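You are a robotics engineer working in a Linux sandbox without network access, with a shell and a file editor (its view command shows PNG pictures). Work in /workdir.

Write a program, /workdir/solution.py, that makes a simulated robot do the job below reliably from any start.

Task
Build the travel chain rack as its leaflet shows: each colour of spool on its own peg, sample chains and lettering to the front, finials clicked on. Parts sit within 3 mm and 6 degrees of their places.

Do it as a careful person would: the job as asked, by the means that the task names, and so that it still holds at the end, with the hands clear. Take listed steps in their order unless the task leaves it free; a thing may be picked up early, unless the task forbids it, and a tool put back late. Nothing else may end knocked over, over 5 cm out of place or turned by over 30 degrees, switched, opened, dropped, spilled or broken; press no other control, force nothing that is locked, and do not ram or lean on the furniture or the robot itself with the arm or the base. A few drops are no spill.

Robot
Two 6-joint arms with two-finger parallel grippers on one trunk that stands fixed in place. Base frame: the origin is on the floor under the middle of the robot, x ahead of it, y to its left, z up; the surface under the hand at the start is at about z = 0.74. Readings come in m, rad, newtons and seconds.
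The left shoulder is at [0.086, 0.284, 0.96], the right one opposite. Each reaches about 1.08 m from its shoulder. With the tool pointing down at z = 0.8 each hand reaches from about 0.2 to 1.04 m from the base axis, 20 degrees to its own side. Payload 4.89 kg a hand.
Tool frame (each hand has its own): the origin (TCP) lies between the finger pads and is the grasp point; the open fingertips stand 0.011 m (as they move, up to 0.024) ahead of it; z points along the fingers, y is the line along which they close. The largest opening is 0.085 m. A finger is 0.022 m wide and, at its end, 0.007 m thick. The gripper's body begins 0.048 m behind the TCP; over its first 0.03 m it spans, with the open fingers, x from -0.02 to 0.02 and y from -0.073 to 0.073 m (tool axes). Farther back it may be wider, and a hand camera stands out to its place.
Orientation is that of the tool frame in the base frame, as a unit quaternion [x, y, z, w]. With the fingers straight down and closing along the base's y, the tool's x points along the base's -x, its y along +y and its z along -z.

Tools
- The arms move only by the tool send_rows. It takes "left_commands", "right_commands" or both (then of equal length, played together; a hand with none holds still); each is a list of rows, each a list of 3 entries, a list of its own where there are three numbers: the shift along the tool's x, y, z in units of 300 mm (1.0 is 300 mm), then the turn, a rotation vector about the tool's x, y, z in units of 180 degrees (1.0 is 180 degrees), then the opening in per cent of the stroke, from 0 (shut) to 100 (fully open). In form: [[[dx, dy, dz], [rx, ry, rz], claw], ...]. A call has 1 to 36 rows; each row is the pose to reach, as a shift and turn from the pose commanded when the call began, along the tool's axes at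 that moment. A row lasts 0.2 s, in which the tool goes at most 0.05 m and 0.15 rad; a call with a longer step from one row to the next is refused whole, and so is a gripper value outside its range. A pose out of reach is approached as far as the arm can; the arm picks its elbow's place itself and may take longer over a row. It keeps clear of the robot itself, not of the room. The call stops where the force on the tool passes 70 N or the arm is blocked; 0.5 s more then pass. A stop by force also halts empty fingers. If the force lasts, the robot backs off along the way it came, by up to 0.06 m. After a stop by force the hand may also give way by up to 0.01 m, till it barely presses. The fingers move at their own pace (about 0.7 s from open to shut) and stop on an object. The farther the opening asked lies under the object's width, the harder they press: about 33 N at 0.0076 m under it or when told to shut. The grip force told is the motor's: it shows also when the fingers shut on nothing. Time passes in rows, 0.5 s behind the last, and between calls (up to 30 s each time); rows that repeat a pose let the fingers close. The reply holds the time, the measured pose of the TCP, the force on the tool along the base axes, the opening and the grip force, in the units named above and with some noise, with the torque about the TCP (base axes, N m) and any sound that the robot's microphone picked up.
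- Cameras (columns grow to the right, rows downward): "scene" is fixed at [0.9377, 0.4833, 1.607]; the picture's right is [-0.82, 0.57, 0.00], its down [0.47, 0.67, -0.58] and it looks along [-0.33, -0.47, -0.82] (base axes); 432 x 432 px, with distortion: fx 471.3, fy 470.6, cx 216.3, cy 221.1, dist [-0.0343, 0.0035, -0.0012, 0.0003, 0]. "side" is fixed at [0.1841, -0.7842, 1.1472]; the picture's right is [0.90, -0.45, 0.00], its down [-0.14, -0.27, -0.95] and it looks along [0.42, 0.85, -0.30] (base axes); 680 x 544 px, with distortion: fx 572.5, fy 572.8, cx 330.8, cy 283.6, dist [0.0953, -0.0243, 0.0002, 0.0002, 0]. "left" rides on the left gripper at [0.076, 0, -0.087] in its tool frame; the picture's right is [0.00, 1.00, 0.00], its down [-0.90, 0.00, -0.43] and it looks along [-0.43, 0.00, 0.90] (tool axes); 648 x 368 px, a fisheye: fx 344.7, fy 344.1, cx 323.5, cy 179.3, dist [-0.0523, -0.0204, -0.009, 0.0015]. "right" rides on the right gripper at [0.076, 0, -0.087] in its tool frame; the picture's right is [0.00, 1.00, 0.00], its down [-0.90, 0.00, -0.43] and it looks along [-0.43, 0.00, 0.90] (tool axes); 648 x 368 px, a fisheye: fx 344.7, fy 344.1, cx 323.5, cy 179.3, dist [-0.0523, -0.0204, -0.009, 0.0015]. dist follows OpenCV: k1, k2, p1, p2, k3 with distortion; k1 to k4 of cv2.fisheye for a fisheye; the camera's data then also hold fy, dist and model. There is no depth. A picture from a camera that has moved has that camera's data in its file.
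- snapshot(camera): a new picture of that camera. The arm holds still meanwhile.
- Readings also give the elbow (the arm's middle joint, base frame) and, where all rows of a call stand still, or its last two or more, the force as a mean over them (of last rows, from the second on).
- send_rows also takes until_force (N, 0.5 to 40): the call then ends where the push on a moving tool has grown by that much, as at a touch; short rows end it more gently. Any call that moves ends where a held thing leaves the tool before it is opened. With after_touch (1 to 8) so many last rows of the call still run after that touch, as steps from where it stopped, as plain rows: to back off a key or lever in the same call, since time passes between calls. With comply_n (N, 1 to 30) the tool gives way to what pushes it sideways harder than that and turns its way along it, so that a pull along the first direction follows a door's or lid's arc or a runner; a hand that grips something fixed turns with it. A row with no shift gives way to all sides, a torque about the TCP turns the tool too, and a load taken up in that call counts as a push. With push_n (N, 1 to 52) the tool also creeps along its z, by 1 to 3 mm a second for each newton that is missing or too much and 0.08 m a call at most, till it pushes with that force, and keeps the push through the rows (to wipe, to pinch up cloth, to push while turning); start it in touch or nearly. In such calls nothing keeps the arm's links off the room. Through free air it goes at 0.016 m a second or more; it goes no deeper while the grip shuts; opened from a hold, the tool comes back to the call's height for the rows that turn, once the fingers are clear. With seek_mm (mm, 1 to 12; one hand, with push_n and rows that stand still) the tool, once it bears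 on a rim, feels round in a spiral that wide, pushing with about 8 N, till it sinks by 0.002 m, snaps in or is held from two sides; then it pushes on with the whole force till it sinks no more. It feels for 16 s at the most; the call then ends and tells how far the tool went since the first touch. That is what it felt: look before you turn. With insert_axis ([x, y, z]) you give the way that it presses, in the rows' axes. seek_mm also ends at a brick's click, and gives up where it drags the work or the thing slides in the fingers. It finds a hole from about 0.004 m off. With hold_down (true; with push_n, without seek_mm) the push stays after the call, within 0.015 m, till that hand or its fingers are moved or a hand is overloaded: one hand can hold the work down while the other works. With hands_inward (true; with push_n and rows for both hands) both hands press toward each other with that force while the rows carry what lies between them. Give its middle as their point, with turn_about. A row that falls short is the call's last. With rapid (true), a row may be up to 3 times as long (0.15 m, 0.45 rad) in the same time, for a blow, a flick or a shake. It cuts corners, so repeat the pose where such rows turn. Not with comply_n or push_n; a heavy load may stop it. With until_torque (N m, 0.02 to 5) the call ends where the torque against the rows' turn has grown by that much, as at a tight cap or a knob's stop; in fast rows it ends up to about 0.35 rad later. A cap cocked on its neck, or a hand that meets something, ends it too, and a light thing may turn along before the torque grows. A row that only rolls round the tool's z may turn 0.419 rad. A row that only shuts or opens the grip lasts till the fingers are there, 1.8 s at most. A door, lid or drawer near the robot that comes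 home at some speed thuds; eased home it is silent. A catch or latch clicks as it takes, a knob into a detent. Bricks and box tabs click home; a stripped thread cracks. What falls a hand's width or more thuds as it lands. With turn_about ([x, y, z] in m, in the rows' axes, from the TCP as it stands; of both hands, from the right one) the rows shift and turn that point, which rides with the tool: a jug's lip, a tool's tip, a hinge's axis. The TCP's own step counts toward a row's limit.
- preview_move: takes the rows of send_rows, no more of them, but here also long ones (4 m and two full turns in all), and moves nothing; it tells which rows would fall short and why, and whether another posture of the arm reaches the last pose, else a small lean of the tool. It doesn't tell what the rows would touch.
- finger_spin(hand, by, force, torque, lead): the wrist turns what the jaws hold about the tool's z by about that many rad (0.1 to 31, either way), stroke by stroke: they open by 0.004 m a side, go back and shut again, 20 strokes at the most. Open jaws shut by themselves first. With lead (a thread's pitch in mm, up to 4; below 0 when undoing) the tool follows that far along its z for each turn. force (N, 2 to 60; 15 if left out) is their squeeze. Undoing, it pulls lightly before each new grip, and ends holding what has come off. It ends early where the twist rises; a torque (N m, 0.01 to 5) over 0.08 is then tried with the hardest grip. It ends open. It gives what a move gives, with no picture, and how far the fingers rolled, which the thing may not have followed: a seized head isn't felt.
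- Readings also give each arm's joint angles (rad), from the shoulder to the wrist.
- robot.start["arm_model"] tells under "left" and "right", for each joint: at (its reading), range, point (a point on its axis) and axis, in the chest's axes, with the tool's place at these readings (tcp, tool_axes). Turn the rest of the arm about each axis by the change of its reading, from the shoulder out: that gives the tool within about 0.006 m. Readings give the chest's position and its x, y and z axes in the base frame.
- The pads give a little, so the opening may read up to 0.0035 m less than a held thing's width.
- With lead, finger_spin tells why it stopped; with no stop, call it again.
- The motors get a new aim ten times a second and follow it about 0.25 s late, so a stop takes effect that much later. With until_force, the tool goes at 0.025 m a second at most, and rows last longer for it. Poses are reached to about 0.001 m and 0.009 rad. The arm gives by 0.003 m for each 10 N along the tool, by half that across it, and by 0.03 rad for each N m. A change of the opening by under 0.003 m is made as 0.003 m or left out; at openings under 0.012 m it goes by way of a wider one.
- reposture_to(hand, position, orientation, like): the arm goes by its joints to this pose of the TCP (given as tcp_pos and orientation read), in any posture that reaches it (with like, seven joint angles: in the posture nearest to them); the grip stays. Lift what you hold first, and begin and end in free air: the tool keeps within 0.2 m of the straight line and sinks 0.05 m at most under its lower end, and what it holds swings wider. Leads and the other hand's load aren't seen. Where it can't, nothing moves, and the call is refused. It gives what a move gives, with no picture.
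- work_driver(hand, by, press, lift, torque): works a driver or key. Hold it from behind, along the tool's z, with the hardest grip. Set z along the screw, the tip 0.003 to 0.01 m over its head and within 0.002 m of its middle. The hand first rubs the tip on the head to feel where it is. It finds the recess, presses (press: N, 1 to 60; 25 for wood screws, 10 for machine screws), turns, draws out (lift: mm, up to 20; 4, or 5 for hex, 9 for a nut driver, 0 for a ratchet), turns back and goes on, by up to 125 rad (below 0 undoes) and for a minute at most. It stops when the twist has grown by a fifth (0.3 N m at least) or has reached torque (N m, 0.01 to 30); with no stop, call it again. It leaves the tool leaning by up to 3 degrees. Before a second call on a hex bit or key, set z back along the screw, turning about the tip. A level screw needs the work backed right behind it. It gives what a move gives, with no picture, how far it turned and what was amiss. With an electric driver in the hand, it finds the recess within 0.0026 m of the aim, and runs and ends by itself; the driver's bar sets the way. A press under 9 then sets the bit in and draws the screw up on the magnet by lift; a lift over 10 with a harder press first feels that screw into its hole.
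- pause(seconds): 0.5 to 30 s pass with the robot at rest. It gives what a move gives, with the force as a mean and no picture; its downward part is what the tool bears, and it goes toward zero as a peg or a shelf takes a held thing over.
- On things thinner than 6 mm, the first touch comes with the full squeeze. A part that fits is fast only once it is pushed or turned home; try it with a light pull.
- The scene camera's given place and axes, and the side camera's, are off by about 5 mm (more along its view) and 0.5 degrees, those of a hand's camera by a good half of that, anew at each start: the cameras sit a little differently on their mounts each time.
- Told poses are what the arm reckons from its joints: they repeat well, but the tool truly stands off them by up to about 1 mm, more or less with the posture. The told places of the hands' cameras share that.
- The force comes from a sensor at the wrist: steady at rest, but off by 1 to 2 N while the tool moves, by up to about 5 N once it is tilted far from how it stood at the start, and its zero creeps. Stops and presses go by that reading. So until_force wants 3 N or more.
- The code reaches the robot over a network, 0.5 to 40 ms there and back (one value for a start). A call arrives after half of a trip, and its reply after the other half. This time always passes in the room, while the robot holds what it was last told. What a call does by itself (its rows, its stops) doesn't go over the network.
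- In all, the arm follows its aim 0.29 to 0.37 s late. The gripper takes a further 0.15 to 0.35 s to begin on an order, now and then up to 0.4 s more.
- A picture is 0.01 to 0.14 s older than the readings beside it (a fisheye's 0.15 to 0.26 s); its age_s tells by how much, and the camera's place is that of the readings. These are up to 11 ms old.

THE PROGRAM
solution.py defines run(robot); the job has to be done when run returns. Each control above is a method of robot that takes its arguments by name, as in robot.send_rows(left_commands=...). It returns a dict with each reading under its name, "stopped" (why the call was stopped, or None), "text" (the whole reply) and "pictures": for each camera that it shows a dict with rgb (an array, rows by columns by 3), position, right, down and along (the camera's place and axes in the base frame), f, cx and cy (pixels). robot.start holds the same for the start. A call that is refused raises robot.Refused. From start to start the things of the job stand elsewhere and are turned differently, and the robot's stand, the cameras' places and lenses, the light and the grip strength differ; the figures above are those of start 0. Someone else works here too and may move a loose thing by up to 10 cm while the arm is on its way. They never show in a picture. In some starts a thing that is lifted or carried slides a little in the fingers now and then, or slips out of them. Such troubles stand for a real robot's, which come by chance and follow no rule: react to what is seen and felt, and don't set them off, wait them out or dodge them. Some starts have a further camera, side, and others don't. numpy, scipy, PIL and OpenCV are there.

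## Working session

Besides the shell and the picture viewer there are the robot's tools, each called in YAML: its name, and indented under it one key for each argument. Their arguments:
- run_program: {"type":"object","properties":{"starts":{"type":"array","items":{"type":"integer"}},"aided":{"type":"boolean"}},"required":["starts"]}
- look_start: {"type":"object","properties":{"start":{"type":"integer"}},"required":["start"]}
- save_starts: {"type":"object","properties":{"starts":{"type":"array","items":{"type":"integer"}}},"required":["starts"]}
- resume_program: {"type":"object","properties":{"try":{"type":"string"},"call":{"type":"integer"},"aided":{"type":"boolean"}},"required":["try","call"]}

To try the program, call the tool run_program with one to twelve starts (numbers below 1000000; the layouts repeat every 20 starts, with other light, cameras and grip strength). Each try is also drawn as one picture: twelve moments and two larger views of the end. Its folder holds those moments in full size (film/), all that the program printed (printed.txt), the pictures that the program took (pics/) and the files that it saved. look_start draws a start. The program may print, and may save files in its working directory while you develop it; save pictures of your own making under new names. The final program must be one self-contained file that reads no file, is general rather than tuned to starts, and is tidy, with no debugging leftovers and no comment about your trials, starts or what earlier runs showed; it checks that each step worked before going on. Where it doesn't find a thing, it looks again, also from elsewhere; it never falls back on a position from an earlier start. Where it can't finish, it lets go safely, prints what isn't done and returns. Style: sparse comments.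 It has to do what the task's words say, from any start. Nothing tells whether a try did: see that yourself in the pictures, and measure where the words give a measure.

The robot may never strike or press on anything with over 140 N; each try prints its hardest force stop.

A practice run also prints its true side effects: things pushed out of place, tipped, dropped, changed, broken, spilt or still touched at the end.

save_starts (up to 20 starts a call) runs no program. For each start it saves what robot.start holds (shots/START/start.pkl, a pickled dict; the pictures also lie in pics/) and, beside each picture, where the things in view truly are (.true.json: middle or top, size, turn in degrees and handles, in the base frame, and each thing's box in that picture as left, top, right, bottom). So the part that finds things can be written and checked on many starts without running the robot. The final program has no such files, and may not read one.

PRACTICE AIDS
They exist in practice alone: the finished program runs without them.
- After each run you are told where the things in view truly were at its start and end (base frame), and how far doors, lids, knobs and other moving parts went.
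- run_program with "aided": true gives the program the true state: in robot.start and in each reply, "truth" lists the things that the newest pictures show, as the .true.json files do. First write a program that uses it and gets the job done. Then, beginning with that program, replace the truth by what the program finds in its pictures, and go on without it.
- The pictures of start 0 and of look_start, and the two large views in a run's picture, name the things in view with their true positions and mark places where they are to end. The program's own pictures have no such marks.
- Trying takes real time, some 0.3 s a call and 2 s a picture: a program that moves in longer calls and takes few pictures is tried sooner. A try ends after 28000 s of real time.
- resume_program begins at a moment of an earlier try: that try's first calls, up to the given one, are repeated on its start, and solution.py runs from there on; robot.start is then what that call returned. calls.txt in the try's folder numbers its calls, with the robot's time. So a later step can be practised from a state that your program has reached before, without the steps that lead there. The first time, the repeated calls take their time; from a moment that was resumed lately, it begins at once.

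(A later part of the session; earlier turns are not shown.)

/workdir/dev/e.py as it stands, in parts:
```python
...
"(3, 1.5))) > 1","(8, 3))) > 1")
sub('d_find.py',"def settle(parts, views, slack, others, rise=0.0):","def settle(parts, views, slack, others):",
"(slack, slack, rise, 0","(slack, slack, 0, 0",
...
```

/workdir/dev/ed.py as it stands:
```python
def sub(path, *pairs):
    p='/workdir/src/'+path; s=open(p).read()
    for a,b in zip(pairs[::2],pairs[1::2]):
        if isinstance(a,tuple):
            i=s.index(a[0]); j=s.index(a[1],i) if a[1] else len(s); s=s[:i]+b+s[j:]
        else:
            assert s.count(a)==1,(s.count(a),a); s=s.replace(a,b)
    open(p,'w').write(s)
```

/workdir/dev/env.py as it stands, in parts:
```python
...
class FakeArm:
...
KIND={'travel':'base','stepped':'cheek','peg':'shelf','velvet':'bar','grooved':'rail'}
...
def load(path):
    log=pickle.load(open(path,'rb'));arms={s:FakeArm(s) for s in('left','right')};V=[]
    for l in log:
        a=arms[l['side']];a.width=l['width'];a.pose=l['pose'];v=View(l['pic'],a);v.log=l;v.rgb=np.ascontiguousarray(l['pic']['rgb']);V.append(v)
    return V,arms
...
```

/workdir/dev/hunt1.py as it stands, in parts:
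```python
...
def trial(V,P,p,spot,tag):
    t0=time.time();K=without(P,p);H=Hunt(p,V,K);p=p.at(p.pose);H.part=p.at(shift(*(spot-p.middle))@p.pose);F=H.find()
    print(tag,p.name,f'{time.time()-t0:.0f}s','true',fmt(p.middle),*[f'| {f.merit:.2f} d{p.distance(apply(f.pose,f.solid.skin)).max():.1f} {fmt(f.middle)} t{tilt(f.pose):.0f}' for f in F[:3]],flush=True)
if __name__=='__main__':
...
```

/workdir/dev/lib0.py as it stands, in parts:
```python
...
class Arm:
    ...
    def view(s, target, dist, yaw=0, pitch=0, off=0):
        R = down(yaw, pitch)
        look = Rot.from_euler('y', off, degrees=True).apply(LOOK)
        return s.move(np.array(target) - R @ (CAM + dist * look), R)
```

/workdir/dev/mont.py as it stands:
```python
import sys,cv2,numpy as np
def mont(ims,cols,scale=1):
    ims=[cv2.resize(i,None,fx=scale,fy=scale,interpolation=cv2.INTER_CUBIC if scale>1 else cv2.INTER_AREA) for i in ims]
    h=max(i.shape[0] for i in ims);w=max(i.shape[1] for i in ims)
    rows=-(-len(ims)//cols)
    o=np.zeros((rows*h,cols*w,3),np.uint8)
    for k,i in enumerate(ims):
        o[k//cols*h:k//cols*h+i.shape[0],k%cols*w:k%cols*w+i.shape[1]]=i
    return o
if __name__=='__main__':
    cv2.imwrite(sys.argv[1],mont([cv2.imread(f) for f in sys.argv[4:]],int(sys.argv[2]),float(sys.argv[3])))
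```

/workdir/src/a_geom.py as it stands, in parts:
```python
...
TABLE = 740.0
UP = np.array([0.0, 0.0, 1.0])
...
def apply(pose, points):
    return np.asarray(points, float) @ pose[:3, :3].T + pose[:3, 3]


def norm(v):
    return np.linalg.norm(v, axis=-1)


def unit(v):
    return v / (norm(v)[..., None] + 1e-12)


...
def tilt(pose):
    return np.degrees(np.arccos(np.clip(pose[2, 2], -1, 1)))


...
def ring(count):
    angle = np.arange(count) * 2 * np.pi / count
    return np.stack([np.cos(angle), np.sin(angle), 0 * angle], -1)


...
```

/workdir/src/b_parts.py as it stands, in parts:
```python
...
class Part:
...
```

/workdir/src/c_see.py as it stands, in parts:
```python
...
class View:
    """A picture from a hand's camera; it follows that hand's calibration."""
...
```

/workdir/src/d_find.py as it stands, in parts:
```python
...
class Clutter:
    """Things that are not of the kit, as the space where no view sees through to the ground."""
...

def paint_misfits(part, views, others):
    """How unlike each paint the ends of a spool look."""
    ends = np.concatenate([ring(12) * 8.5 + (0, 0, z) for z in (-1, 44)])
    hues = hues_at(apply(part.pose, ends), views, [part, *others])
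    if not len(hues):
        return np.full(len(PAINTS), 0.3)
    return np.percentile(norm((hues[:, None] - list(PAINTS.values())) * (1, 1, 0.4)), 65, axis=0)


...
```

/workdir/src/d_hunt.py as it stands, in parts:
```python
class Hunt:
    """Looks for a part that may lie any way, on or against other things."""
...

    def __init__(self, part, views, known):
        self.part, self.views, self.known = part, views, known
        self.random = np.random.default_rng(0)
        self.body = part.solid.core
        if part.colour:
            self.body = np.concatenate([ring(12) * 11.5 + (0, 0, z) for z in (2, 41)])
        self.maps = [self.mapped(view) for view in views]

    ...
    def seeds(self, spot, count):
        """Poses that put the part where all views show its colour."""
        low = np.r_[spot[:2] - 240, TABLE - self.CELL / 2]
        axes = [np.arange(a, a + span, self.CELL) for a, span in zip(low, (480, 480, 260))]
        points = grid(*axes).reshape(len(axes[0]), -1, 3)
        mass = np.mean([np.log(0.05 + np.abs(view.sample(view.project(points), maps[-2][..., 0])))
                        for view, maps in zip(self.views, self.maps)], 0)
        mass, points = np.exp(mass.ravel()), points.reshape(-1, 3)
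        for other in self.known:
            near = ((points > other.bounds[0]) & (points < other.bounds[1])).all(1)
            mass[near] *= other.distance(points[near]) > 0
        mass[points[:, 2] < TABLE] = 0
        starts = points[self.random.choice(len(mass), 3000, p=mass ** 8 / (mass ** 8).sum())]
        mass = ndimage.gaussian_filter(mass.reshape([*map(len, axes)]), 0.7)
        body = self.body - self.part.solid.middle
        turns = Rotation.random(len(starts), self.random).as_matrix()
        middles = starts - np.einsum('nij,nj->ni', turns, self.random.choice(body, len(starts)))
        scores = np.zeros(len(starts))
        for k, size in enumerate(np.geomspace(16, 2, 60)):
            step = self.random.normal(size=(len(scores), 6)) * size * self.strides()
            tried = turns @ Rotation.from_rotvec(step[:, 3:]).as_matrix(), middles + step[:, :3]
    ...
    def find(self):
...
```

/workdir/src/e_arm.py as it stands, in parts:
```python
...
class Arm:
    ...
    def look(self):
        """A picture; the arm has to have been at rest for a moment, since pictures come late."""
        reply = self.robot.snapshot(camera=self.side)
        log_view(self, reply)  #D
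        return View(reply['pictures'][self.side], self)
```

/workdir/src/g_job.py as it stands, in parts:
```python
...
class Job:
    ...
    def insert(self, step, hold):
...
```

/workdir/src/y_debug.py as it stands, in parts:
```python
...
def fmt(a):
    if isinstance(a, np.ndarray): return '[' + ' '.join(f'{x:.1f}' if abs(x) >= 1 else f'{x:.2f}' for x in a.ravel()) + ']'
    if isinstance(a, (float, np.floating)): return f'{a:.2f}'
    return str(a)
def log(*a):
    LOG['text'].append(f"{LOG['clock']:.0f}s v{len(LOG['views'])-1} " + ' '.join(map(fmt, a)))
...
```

View /workdir/v/a.png

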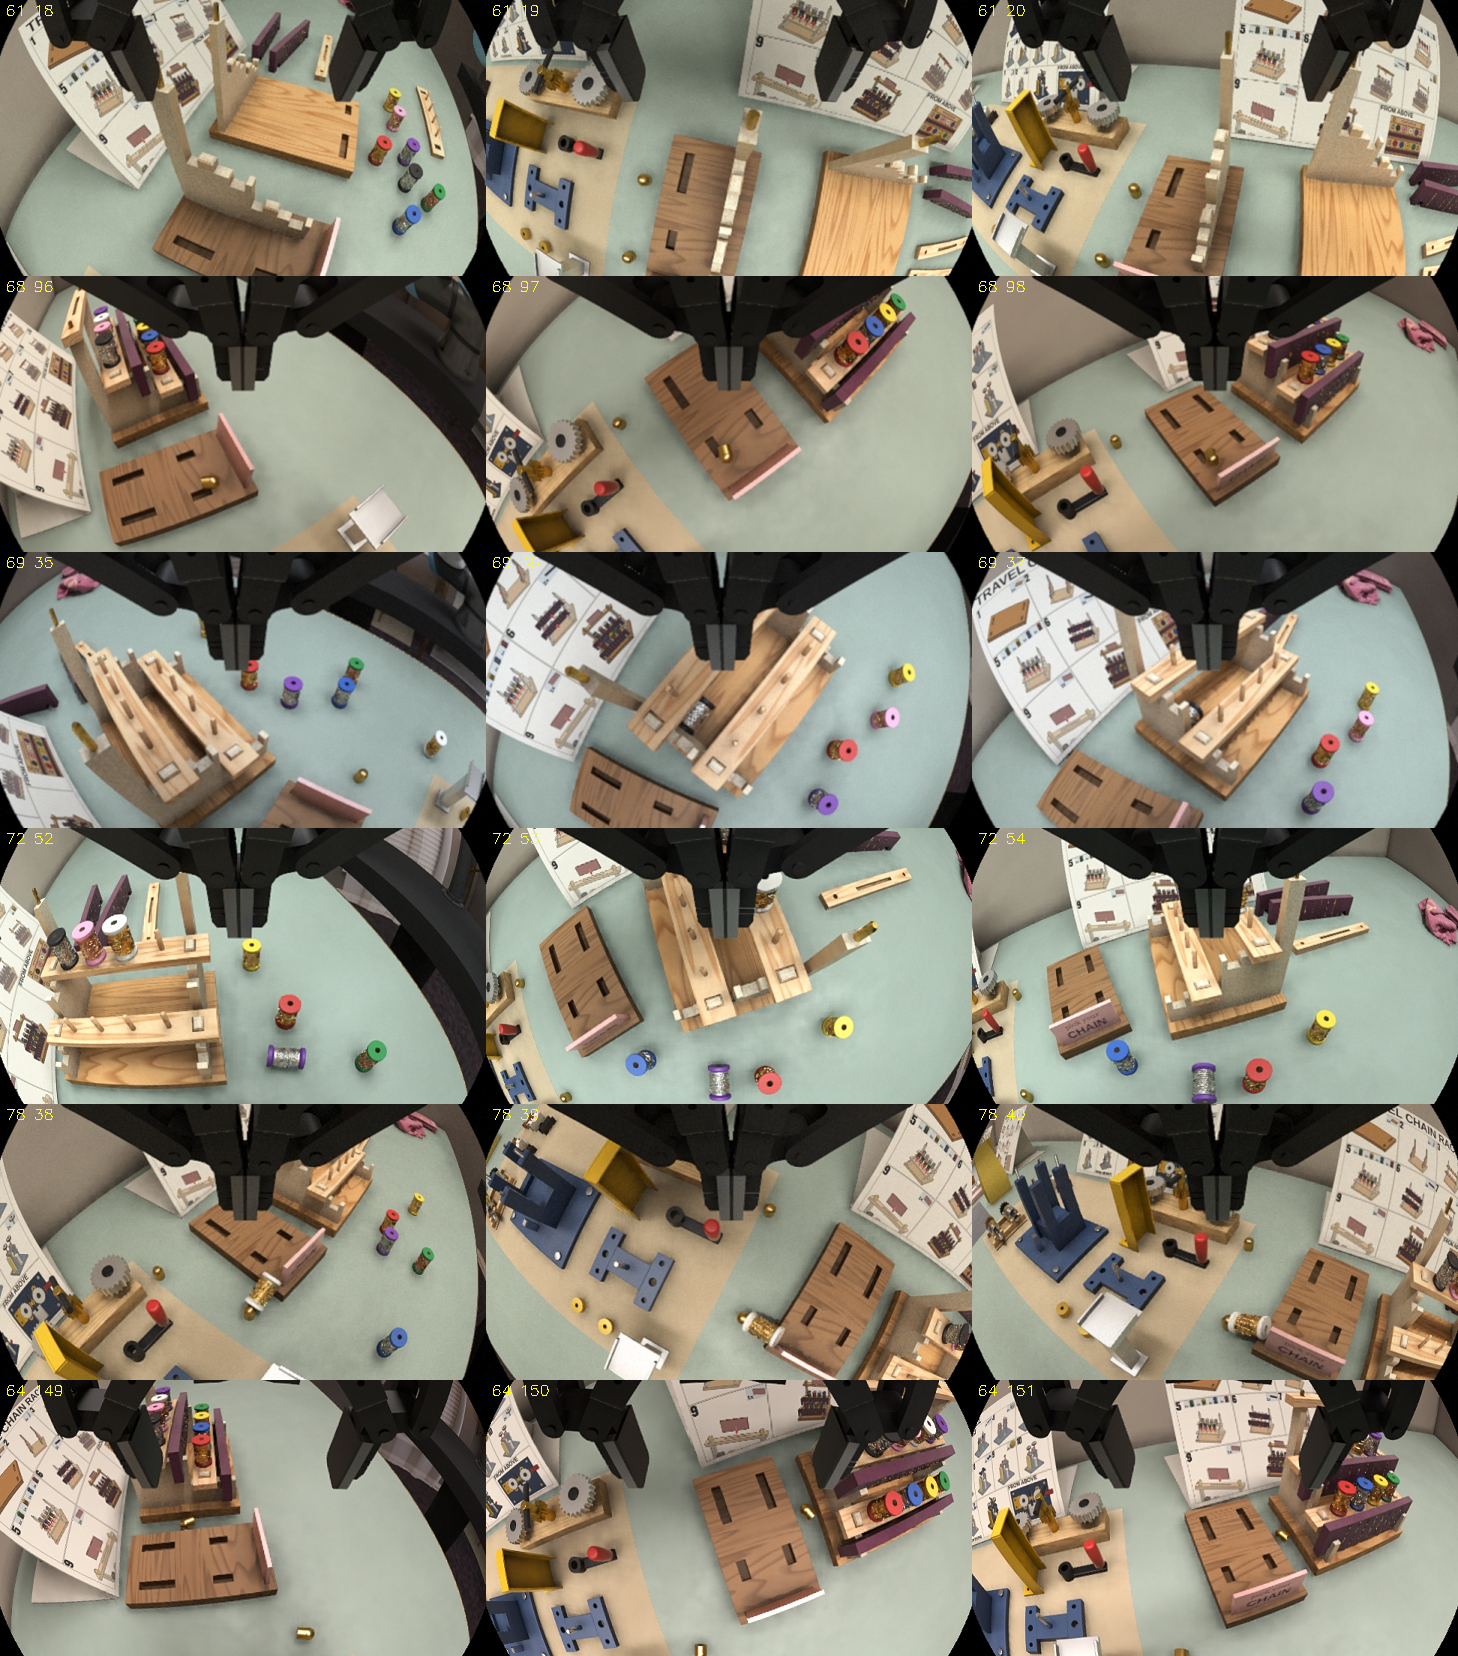

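```bash
cd /workdir && export OMP_NUM_THREADS=1 && grep -n "heard" runs/013_start67/log.txt | grep snap | cut -c1-220; grep -B12 "915s v125 pressed" runs/013_start67/log.txt | cut -c1-150 | head -9; python - <<'E'
import sys;sys.path.insert(0,'dev')
from ed import sub
sub('d_find.py',("def paint_misfits(","    if not len(hues):"),'''def paint_misfits(part, views, others):
    """How unlike each paint the upper sides of a spool's flanges look."""
    points = np.concatenate([ring(12) * r + (0, 0, z) for r, z in ((8.5, -1), (8.5, 44), (14.4, 2.2), (14.4, 40.8))])
    normals = np.r_[[-UP] * 12, [UP] * 12, ring(12), ring(12)] @ part.pose[:3, :3].T
    points, normals = apply(part.pose, points[normals[:, 2] > 0.6]), normals[normals[:, 2] > 0.6]
    hues = np.concatenate([view.hues(points[normals @ unit(view.eye - part.middle) > 0.35], others) for view in views])
''')
sub('d_find.py',"((8.5, -1), (8.5, 44), (14.4, 2.2), (14.4, 40.8))","((8.5, 0), (8.5, 43), (13.5, 2.2), (13.5, 40.8))")
sub('d_hunt.py',"    def __init__(self, part, views, known):\n        self.part, self.views, self.known = part, views, known",
"    def __init__(self, part, views, known, clutter):\n        self.part, self.views, self.known, self.clutter = part, views, known, clutter",
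"        for other in self.known:\n            near","        for other in [*self.known, self.clutter]:\n            near",
"        mass[points[:, 2] < TABLE] = 0\n","        mass *= (points[:, 2] > TABLE) / (1 + (norm((points - spot)[:, :2]) / 400) ** 2)\n")
E
cat > dev/suite.py <<'E'
from env import *
# builds v/suite/*.pkl from the hunts of a run
os.makedirs('v/suite',exist_ok=True)
for d in sorted(glob.glob('/workdir/runs/'+sys.argv[1])):
    d=d.split('/')[-1];L=pickle.load(open(f'runs/{d}/log.pkl','rb'));n=Counter()
    for i,l in enumerate(L):
        for kind,colour,pose,nv,others in l.get('hunts',[]):
            if nv!=4 or n[kind,colour]>=2: continue
            n[kind,colour]+=1;T=[]
            for m in L[i-3:i+1]:
                for t in m['truth'] or []:
                    if isinstance(t,dict):
                        w=t['name'].split()[0]
                        if KIND.get(w,w)==(colour or kind) and not any(k==kind and norm(Part(k,p).middle-np.array(t['centre'])*1e3)<8 for k,p,_,_ in others): T.append((np.array(t['centre'])*1e3,t.get('tilt')))
            pickle.dump(dict(run=d,views=L[i-3:i+1],kind=kind,colour=colour,pose=pose,others=others,true=T[-1] if T else None),open(f'v/suite/{d[:3]}_{d[9:]}_{i:03d}_{colour or kind}.pkl','wb'))
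    if n:
        V=[mk_view(l) for l in L[:13]];c=Clutter(V,[v.parts for v in V if v.parts][0]);pickle.dump((c.bounds,np.float16(c.field)),open(f'v/clut_{d}.pkl','wb'))
E
cat >> dev/env.py <<'E'
def mk_view(l):
    a=FakeArm(l['side']);a.mount,a.level,a.cast=l['cal'];a.width=l['width'];a.pose=l['pose']
    pic=dict(l['pic']);pic['rgb']=cv2.imdecode(pic['rgb'],1);v=View(pic,a);v.rgb=pic['rgb'];v.log=l;v.parts=mk_parts(l.get('parts',[]));return v
def mk_parts(L):
    out=[]
    for k,p,c,s in L: q=Part(k,p,None,c);q.seat=None if s is None else tuple(s);out.append(q)
    return out
def case(f):
    c=pickle.load(open(f,'rb'));cl=Clutter.__new__(Clutter);cl.bounds,fl=pickle.load(open(f"/workdir/v/clut_{c['run']}.pkl",'rb'));cl.field=np.float32(fl)
    return Part(c['kind'],c['pose'],None,c['colour']),[mk_view(l) for l in c['views']],mk_parts(c['others']),cl,c['true']
E
python dev/suite.py '013_*'; ls v/suite | wc -l; cat > dev/hunt2.py <<'E'
from env import *
F=sorted(sum((glob.glob(f'v/suite/{a}.pkl') for a in sys.argv[3:]),[]))[int(sys.argv[1])::int(sys.argv[2])]
for f in F:
    p,V,K,cl,T=case(f);t0=time.time();R=Hunt(p,V,K,cl).find()
    alt=[r.merit for r in R if norm(r.middle-R[0].middle)>12]
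    s=f'{R[0].merit:.2f} '+(f'd{norm(R[0].middle-T[0]):.0f}' if T else fmt(R[0].middle))+f' t{tilt(R[0].pose):.0f}/{T and T[1]} alt {max(alt,default=0):.2f}' if R else '-'
    print(f[8:-4],s,f'{time.time()-t0:.0f}s',flush=True)
E
cat > dev/h.sh <<'E'
export OMP_NUM_THREADS=1; cd /workdir; set -f
python dev/hunt2.py 0 2 "$@" > v/h0.txt 2>&1 & python dev/hunt2.py 1 2 "$@" > v/h1.txt 2>&1; wait; sort v/h0.txt v/h1.txt
E
sh dev/h.sh '*'
```

```text
512:894s v124    move 402 l 1 [771.9 -58.0 977.3] err [0.00 0.18 2.5] F [0.08 0.58 0.04] w 23.10  {'heard': 'snap'}
546:959s v129    move 429 l 22 [777.5 121.0 988.7] err [0.76 0.23 11.9] F [-0.70 -0.10 21.5] w 0.00 {'until_force': 22} {'heard': 'snap'}
888s v124 confirm base 16 0.75 [0.27 -0.06 0.00 0.00 0.00 0.08]
888s v124 confirm cheek 1 0.98 [-0.21 -0.21 0.00 0.00 0.00 -0.05]
892s v124    move 401 l 12 [771.9 -58.1 977.2] err [0.00 0.12 3.4] F [-0.40 0.60 4.7] w 16.80 {'until_force': 6} 
892s v124 inserted [0.00 0.00 0.00] 0.93 [-0.06 0.10 0.93] [-0.65 0.32 4.7]
894s v124    move 402 l 1 [771.9 -58.0 977.3] err [0.00 0.18 2.5] F [0.08 0.58 0.04] w 23.10  {'heard': 'snap'}
895s v124    move 403 l 2 [772.2 -58.2 1005.2] err [0.30 -0.20 -2.1] F [0.50 0.60 -1.3] w 23.10  
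897s v124    move 404 l 7 [771.9 -58.2 1045.1] err [0.00 0.02 -1.2] F [0.47 0.41 -0.68] w 23.10  
897s v125 confirm finial 1 0.91 [-0.17 0.36 -0.00 -0.00 -0.00 -0.00]
902s v125    move 406 l 20 [329.4 619.2 1099.2] err [-0.60 -0.80 -0.80] F [0.50 0.40 -0.40] w 23.10  
2
                                                                                     ~~~~^^^^^^^^^^^^^^^^^^^^^^^^^^^^^^^^^^^^^^^^
                                                                                     ~~~~^^^^^^^^^^^^^^^^^^^^^^^^^^^^^^^^^^^^^^^^
               ~~~~^^^
               ~~~~^^^
    c=pickle.load(open(f,'rb'));cl=Clutter.__new__(Clutter);cl.bounds,fl=pickle.load(open(f"/workdir/v/clut_{c['run']}.pkl",'rb'));cl.field=np.float32(fl)
    c=pickle.load(open(f,'rb'));cl=Clutter.__new__(Clutter);cl.bounds,fl=pickle.load(open(f"/workdir/v/clut_{c['run']}.pkl",'rb'));cl.field=np.float32(fl)
    p,V,K,cl,T=case(f);t0=time.time();R=Hunt(p,V,K,cl).find()
    p,V,K,cl,T=case(f);t0=time.time();R=Hunt(p,V,K,cl).find()
  File "/workdir/dev/env.py", line 68, in case
  File "/workdir/dev/env.py", line 68, in case
  File "/workdir/dev/hunt2.py", line 4, in <module>
  File "/workdir/dev/hunt2.py", line 4, in <module>
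FileNotFoundError: [Errno 2] No such file or directory: '/workdir/v/clut_013_start61.pkl'
FileNotFoundError: [Errno 2] No such file or directory: '/workdir/v/clut_013_start61.pkl'
Traceback (most recent call last):
Traceback (most recent call last):Traceback (most recent call last):
  File "/workdir/dev/suite.py", line 17, in <module>
    V=[mk_view(l) for l in L[:13]];c=Clutter(V,[v.parts for v in V if v.parts][0]);pickle.dump((c.bounds,np.float16(c.field)),open(f'v/clut_{d}.pkl','wb'))
                                     ~~~~~~~^^^^^^^^^^^^^^^^^^^^^^^^^^^^^^^^^^^^^^
  File "/workdir/src/d_find.py", line 107, in __init__
    ground = np.float32(np.maximum(likeness(view.hue, 'table'), likeness(view.hue, 'mat')) > 0.5)
                                            ^^^^^^^^
  File "/workdir/src/c_see.py", line 31, in hue
    hue = self.shades - self.arm.cast
          ~~~~~~~~~~~~^~~~~~~~~~~~~~~
TypeError: unsupported operand type(s) for -: 'float' and 'NoneType'
```

```bash
cd /workdir && cat build.sh && wc -l src/*.py dev/*.py && cat src/d_find.py
```

```text
#!/bin/sh
cd /workdir
if [ "$1" = final ]; then cat src/[a-x]*.py | grep -v '#D$' > solution.py; else cat src/[a-y]*.py > solution.py; [ -n "$1" ] && echo "$1" >> solution.py; fi
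python -c "import ast;ast.parse(open('solution.py').read())"; wc -l solution.py
   221 src/a_geom.py
   110 src/b_parts.py
   240 src/c_see.py
   274 src/d_find.py
   100 src/d_hunt.py
   116 src/e_arm.py
   241 src/f_plan.py
   440 src/g_job.py
    72 src/y_debug.py
    16 dev/all.py
    72 dev/ba0.py
    13 dev/cal1.py
    29 dev/cal10.py
    28 dev/cal2.py
    12 dev/cal3.py
    17 dev/cal4.py
    14 dev/cal9.py
    20 dev/ch.py
    24 dev/ch2.py
    12 dev/clut.py
    17 dev/clut2.py
     9 dev/clut3.py
    27 dev/col.py
    11 dev/det1.py
    13 dev/det2.py
    14 dev/det3.py
    23 dev/det4.py
    18 dev/det5.py
     7 dev/det9.py
    13 dev/drops.py
   461 dev/e.py
     8 dev/ed.py
     9 dev/ends.py
    69 dev/env.py
    11 dev/hunt1.py
     7 dev/hunt2.py
    14 dev/inhand.py
    23 dev/inhand2.py
    14 dev/leaf.py
    64 dev/lib0.py
    11 dev/mont.py
    18 dev/p55.py
    13 dev/p56.py
    17 dev/pad.py
    19 dev/plan1.py
    13 dev/plan2.py
    24 dev/rect.py
     6 dev/show.py
     8 dev/show2.py
    17 dev/suite.py
     8 dev/t.py
     9 dev/t2.py
  3066 total
# ---------------------------------------------------------------- finding things
# Hues are log red, log blue and log brightness against the table's.

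WOOD = (0.22, -0.18, 0.0), (0.12, 0.12, 0.5)
LOOKS = {
    'base': ((0.29, -0.29, 0.0), (0.12, 0.1, 0.5)), 'shelf': WOOD, 'rail': WOOD,
    'cheek': ((0.18, -0.11, -0.05), (0.09, 0.09, 0.5)),
    'bar': ((0.5, 0.26, -0.8), (0.18, 0.13, 0.5)),
    'sign': ((0.25, 0.03, 0.0), (0.12, 0.08, 0.5)),
    'finial': ((0.35, -0.75, -0.7), (0.2, 0.35, 0.6)),
    'stand': ((0.35, -0.22, -0.7), (0.14, 0.12, 0.35)),
    'easel': ((0.1, 0.04, 0.1), (0.06, 0.07, 0.4)),
    'table': ((0.01, -0.005, -0.2), (0.035, 0.035, 0.3)),
    'mat': ((0.17, -0.12, -0.15), (0.035, 0.03, 0.3)),
}
PAINTS = {
    'green': (-0.49, -0.33, -0.32), 'white': (0.06, 0.06, 0.36), 'red': (0.88, 0.02, -0.31),
    'black': (0.07, 0.08, -0.61), 'purple': (0.39, 0.62, -0.12), 'blue': (-0.19, 0.51, -0.19),
    'yellow': (0.1, -0.59, 0.05), 'pink': (0.26, 0.19, 0.24),
}
LOOKS.update({paint: (hue, (0.06 + 0.25 * norm(hue[:2]),) * 2 + (0.4,)) for paint, hue in PAINTS.items()})
ROUND = ('spool', 'finial')
# kind, count and the merit from which a find is sure
STOCK = (('base', 1, 0.5), ('stand', 1, 0.5), ('easel', 1, 0.4), ('bar', 2, 0.5), ('shelf', 2, 0.5), ('rail', 1, 0.5),
         ('spool', 8, 0.55), ('finial', 2, 0.7))
FALLS = {
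    'spool': [('y', 90)], 'finial': [('y', 90)], 'cheek': [('y', 90), ('y', -90)], 'bar': [('x', 90), ('x', 180)],
    'shelf': [('x', 90), ('x', 120)], 'rail': [('x', 90), ('x', 180)], 'sign': [('x', 90)],
}


def likeness(hues, kind):
    if kind == 'spool':
        return np.ones(hues.shape[:-1], np.float32)
    middle, spread = np.float32(LOOKS[kind])
    return 1 / (1 + ((((hues - middle) / spread) ** 2).sum(-1) / 3) ** 3)


def look_of(part):
    return LOOKS.get(part.colour or part.kind, LOOKS['easel'])[0]


def edges_of(hue, like, faint):
    """Edges beside a colour, as complex numbers with twice their direction."""
    slope = sum(part * cv2.Sobel(hue, -1, *order) for part, order in ((1 / 8, (0, 1)), (1j / 8, (1, 0))))
    doubled = (slope ** 2).sum(-1)
    return cv2.dilate(like, np.ones((5, 5))) * doubled / (np.abs(doubled) + faint ** 2)


class Chart:
    """A grid over a piece of the table, onto which views are laid."""
    CELL = 2.0

    def __init__(self, low=(230, -680), high=(1230, 680)):
        self.low = np.array(low, float)
        self.shape = tuple(4 * cv2.getOptimalDFTSize(int(n)) for n in (high - self.low) / self.CELL / 4)

    def lay(self, view, height, image):
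        """The image as it would lie at this height, and how well the view sees each cell."""
        coarse = grid(*[np.arange(1.5, n, 4) for n in self.shape]) * self.CELL + self.low
        points = np.c_[coarse, np.full(len(coarse), height)].reshape(self.shape[0] // 4, -1, 3)
        sight = view.eye - points
        fine = np.dstack([view.project(points), 1e5 * np.maximum(sight[..., 2], 0) / norm(sight) ** 3])
        u, v, weight = cv2.split(cv2.resize(np.float32(fine), self.shape[::-1]))
        return cv2.remap(image, u, v, cv2.INTER_LINEAR), weight * cv2.remap(view.clear, u, v, cv2.INTER_NEAREST)

    def edges(self, views, height, kind):
        total, seen = np.zeros(self.shape, np.complex64), np.full(self.shape, 0.1, np.float32)
        for view in views:
            hue, weight = self.lay(view, height, view.hue)
            total += weight * edges_of(hue, likeness(hue, kind), 0.05)
            seen += weight
        return total / seen

    def spots(self, views, kind, rest, count):
        """The likeliest poses of a part that lies on the table as rest tells."""
        solid = SOLIDS[kind]
        rows = solid.outline(apply(inv(rest), (1, 2, 9000)))
        points, tangents = apply(rest, rows[:, 0]), rows[:, 1] @ rest[:3, :3].T
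        flat = (np.abs(tangents[:, 2]) < 0.8) & (rows[:, 2] @ rest[2, :3] > -0.05)
        points, tangents = points[flat], tangents[flat]
        spectrum = fft.fft2(self.edges(views, TABLE + np.median(points[:, 2]), kind))
        size = norm(points[:, :2]).max()
        yaws = [0] if kind in ROUND and tilt(rest) < 1 else np.linspace(0, 360, 2 * int(size / 2 + 6), False)
        best, best_yaw = np.full(self.shape, -1.0), np.zeros(self.shape)
        for yaw in yaws:
            cells = np.rint(apply(turn('z', yaw), points)[:, :2] / self.CELL).astype(int) % self.shape
            stamp = np.zeros(self.shape, np.complex64)
            np.add.at(stamp, tuple(cells.T), -(apply(turn('z', yaw), tangents) @ (1, 1j, 0)) ** 2 / len(cells))
            score = fft.ifft2(spectrum * fft.fft2(stamp).conj()).real
            best_yaw[score > best], best = yaw, np.maximum(best, score)
        peaks = np.argwhere((best == ndimage.maximum_filter(best, 7)) & (best > 0.1))
        peaks = peaks[np.argsort(-best[tuple(peaks.T)])[:count]]
        return [shift(*(self.low + cell * self.CELL), TABLE) @ turn('z', best_yaw[tuple(cell)]) @ rest for cell in peaks]


class Clutter:
    """Things that are not of the kit, as the space where no view sees through to the ground."""
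    CELL = 6.0

    def __init__(self, views, parts):
        self.bounds = np.array([(300, -640, TABLE + 3), (1060, 720, TABLE + 240)])
        axes = [np.arange(a, b, self.CELL) for a, b in self.bounds.T]
        points = grid(*axes)
        votes = np.zeros(len(points))
        for view in views:
            ground = np.float32(np.maximum(likeness(view.hue, 'table'), likeness(view.hue, 'mat')) > 0.5)
            ground = cv2.morphologyEx(cv2.medianBlur(ground, 5), cv2.MORPH_OPEN, np.ones((7, 7)))
            verdict = view.clear * view.beside(parts) * (1 - 100 * ground)
            left = votes >= 0
            votes[left] += ndimage.map_coordinates(verdict, view.project(points[left])[:, ::-1].T, order=0)
        votes = votes.reshape([*map(len, axes)])
        # things need a foot, and what lies before the table's edge is the floor
        feet = ndimage.binary_opening((votes[..., :2] >= 3).any(2), np.ones((2, 2)))
        table = np.cumsum(votes[..., 0] < 0, axis=0) > 3
        filled = (votes >= 3) & ndimage.binary_dilation(feet & table, iterations=3)[..., None]
        sure = (axes[2] < TABLE + 12) | ndimage.binary_erosion(votes >= 5)
        filled = ndimage.binary_propagation(sure & filled, np.ones((3, 3, 3)), filled)
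        filled[..., 0] = feet
        self.filled, self.votes = filled, votes  #D
        filled = np.maximum.accumulate(filled[..., ::-1], axis=2)[..., ::-1]
        self.field = self.CELL * (ndimage.distance_transform_edt(~filled) - ndimage.distance_transform_edt(filled) - 0.5)

    def distance(self, points):
        return ndimage.map_coordinates(self.field, (points - self.bounds[0]).T / self.CELL, order=1, mode='nearest')


def settle(parts, views, slack, others):
    """Fits things that stand on a level support, in place; gives the agreement."""
    first = parts[0]
    carrier = shift(*first.middle) @ turn('z', bearing(first.pose[:, 0 if abs(first.pose[2, 0]) < 0.7 else 1]))
    spin = 0 if first.kind in ROUND and tilt(first.pose) < 20 else np.degrees(slack / first.solid.radius)
    move, share = fit(parts, views, carrier, (slack, slack, 0, 0, 0, min(spin, 12)), others)
    for part in parts:
        part.pose = move @ part.pose
    return share


def overlaps(part, others):
    core = apply(part.pose, part.solid.core)
    return any((other.distance(core) < 0).mean() > 0.04 for other in others)


def hues_at(points, views, others):
    return np.concatenate([view.hues(points, others) for view in views])


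def paint_misfits(part, views, others):
    """How unlike each paint the upper sides of a spool's flanges look."""
    points = np.concatenate([ring(12) * r + (0, 0, z) for r, z in ((8.5, 0), (8.5, 43), (13.5, 2.2), (13.5, 40.8))])
    normals = np.r_[[-UP] * 12, [UP] * 12, ring(12), ring(12)] @ part.pose[:3, :3].T
    points, normals = apply(part.pose, points[normals[:, 2] > 0.6]), normals[normals[:, 2] > 0.6]
    hues = np.concatenate([view.hues(points[normals @ unit(view.eye - part.middle) > 0.35], others) for view in views])
    if not len(hues):
        return np.full(len(PAINTS), 0.3)
    return np.percentile(norm((hues[:, None] - list(PAINTS.values())) * (1, 1, 0.4)), 65, axis=0)


def resembles(part, views, others):
    """From 0 to 1: whether the part has its colour and, if small, stands on plain ground."""
    others = without(others, part)
    if part.kind == 'spool':
        misfits = paint_misfits(part, views, others)
        misfit = misfits[list(PAINTS).index(part.colour)] if part.colour else misfits.min()
        share = np.clip(2 - (2 * misfit - misfits.min()) / 0.35, 0, 1)
    else:
        hues = hues_at(apply(part.pose, part.solid.core), views, others)
        share = min(1, 2 * likeness(hues, part.kind).mean()) if len(hues) else 0.0
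    if part.kind in ROUND:
        around = hues_at(ring(16) * (part.solid.radius + 3) + (*part.middle[:2], TABLE), views, [part, *others])
        if len(around):
            share *= min(1, 1.4 * (norm((around - np.median(around, 0)) * (1, 1, 0.7)) < 0.3).mean())
    return share


def merit_of(part, share, views, others):
    seen = len({t.view for t in traces([part], views, 1, others)})
    return share * resembles(part, views, others) * min(1, (seen + 2) / (min(len(views), 3) + 2))


def rests(kind):
    """The poses in which a part can lie on the table, upright first."""
    solid = SOLIDS[kind]
    turns = [turn(axis, angle) for axis, angle in FALLS.get(kind, ())]
    return [np.eye(4)] + [shift(*-apply(t, solid.middle)[:2], -apply(t, solid.skin)[:, 2].min()) @ t for t in turns]


def find(sample, count, views, known, chart, lying=(np.eye(4),), riders=()):
    """Up to count parts like the sample, best first, each in a list with what rides on it."""
    found = []
    for rest in lying:
        for pose in chart.spots(views, sample.kind, rest, 2 * count + 8):
            for flip in (0, 180) if riders else (0,):
                about = shift(*sample.solid.middle)
                part = sample.at(pose @ about @ turn('z', flip) @ inv(about))
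                group = [part] + [Part(rider, part.pose @ seat) for rider, seat in riders]
                if not overlaps(part, known) and resembles(part, views, known + group) > 0.3:
                    share = settle(group, views, 20 if part.kind == 'easel' else 5, known)
                    found.append((merit_of(part, share, views, known + group[1:]), group))
    kept = []
    for share, group in sorted(found, key=lambda f: -f[0]):
        if share > 0.4 and len(kept) < count and not overlaps(group[0], sum(kept, [])):
            group[0].merit = share
            kept.append(group)
    DBG.append([(round(float(s), 2), g in kept, g[0]) for s, g in sorted(found, key=lambda f: -f[0]) if g in kept or not overlaps(g[0], sum(kept, []))])  #D
    return kept


def front_evidence(part, views, others):
    """Above zero where the part's front is where its pose has it, below zero where it is opposite."""
    others, votes = without(others, part), 0.0
    for view in views:
        def seen(*axes):
            points = apply(part.pose, grid(*axes))
            hues = view.hues(points, others)
            return hues if len(hues) > 0.45 * len(points) else None

        eye = apply(inv(part.pose), view.eye) - part.solid.middle
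        side, square = np.sign(eye[1]), abs(eye[1]) / norm(eye)
        weight = (square > 0.25) * square * (350 / norm(eye)) ** 2
        if part.kind == 'base':
            wood, slot = (seen((-90, 90), s * np.arange(18, 31, 3), [21]) for s in (-1, 1))
            if wood is not None and slot is not None:
                votes += np.median(wood[:, 2]) - np.median(slot[:, 2])
        elif part.kind == 'bar':
            gaps, chains = (seen(np.arange(x, 71, 20), [side * 8], np.arange(18, 43, 3)) for x in (-60, -70))
            if gaps is not None and chains is not None:
                DBG.append((side, weight, gaps[:, :2].mean() - chains[:, :2].mean()))  #D
                votes -= side * weight * np.clip((gaps[:, :2].mean() - chains[:, :2].mean()) / 0.025 - 1, -1, 1)
        elif part.kind == 'sign':
            face = seen(np.arange(-36, 37, 1.5), [side * 2.5], np.arange(16, 41, 3))
            if face is not None:
                votes -= side * weight * np.clip(np.ptp(np.percentile(face[:, 2], (5, 95))) / 0.1 - 2.4, -1, 1)
    return votes


def face(part, views, others):
    """Turns a part's pose round if its front is seen on the other side."""
    if not part.front_known:
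        evidence = front_evidence(part, views, others)
        log('front', part.name, evidence)  #D
        part.front_known = abs(evidence) > 0.2
        if evidence < 0:
            part.pose = part.pose @ turn('z', 180)


def take_stock(arms, views):
    """Calibrates the cameras and finds the whole kit."""
    own = [(arm, [view for view in views if view.arm is arm]) for arm in arms]
    for arm, seen in own:
        calibrate_roughly(arm, seen)
    parts = []
    for kind, count, _ in STOCK:
        chart = Chart()
        if kind == 'easel' and parts:
            chart = Chart(parts[0].middle[:2] - 420, parts[0].middle[:2] + 420)
        if kind == 'finial':
            for arm, seen in own:
                calibrate(arm, seen, parts)
        for first, *riders in find(Part(kind), count, views, parts, chart, riders=RIDERS.get(kind, ())):
            parts += [first, *riders]
            for rider in riders:
                rider.carrier = first
    spools = [part for part in parts if part.kind == 'spool']
    misfits = np.reshape([paint_misfits(spool, views, parts) for spool in spools], (-1, len(PAINTS)))
    for k, paint in zip(*linear_sum_assignment(misfits)):
        spools[k].colour = list(PAINTS)[paint]
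    for part in parts:
        if part.kind not in ('easel', 'leaflet'):
            settle([part], views, 2, parts)
            face(part, views, parts)
    return parts
```

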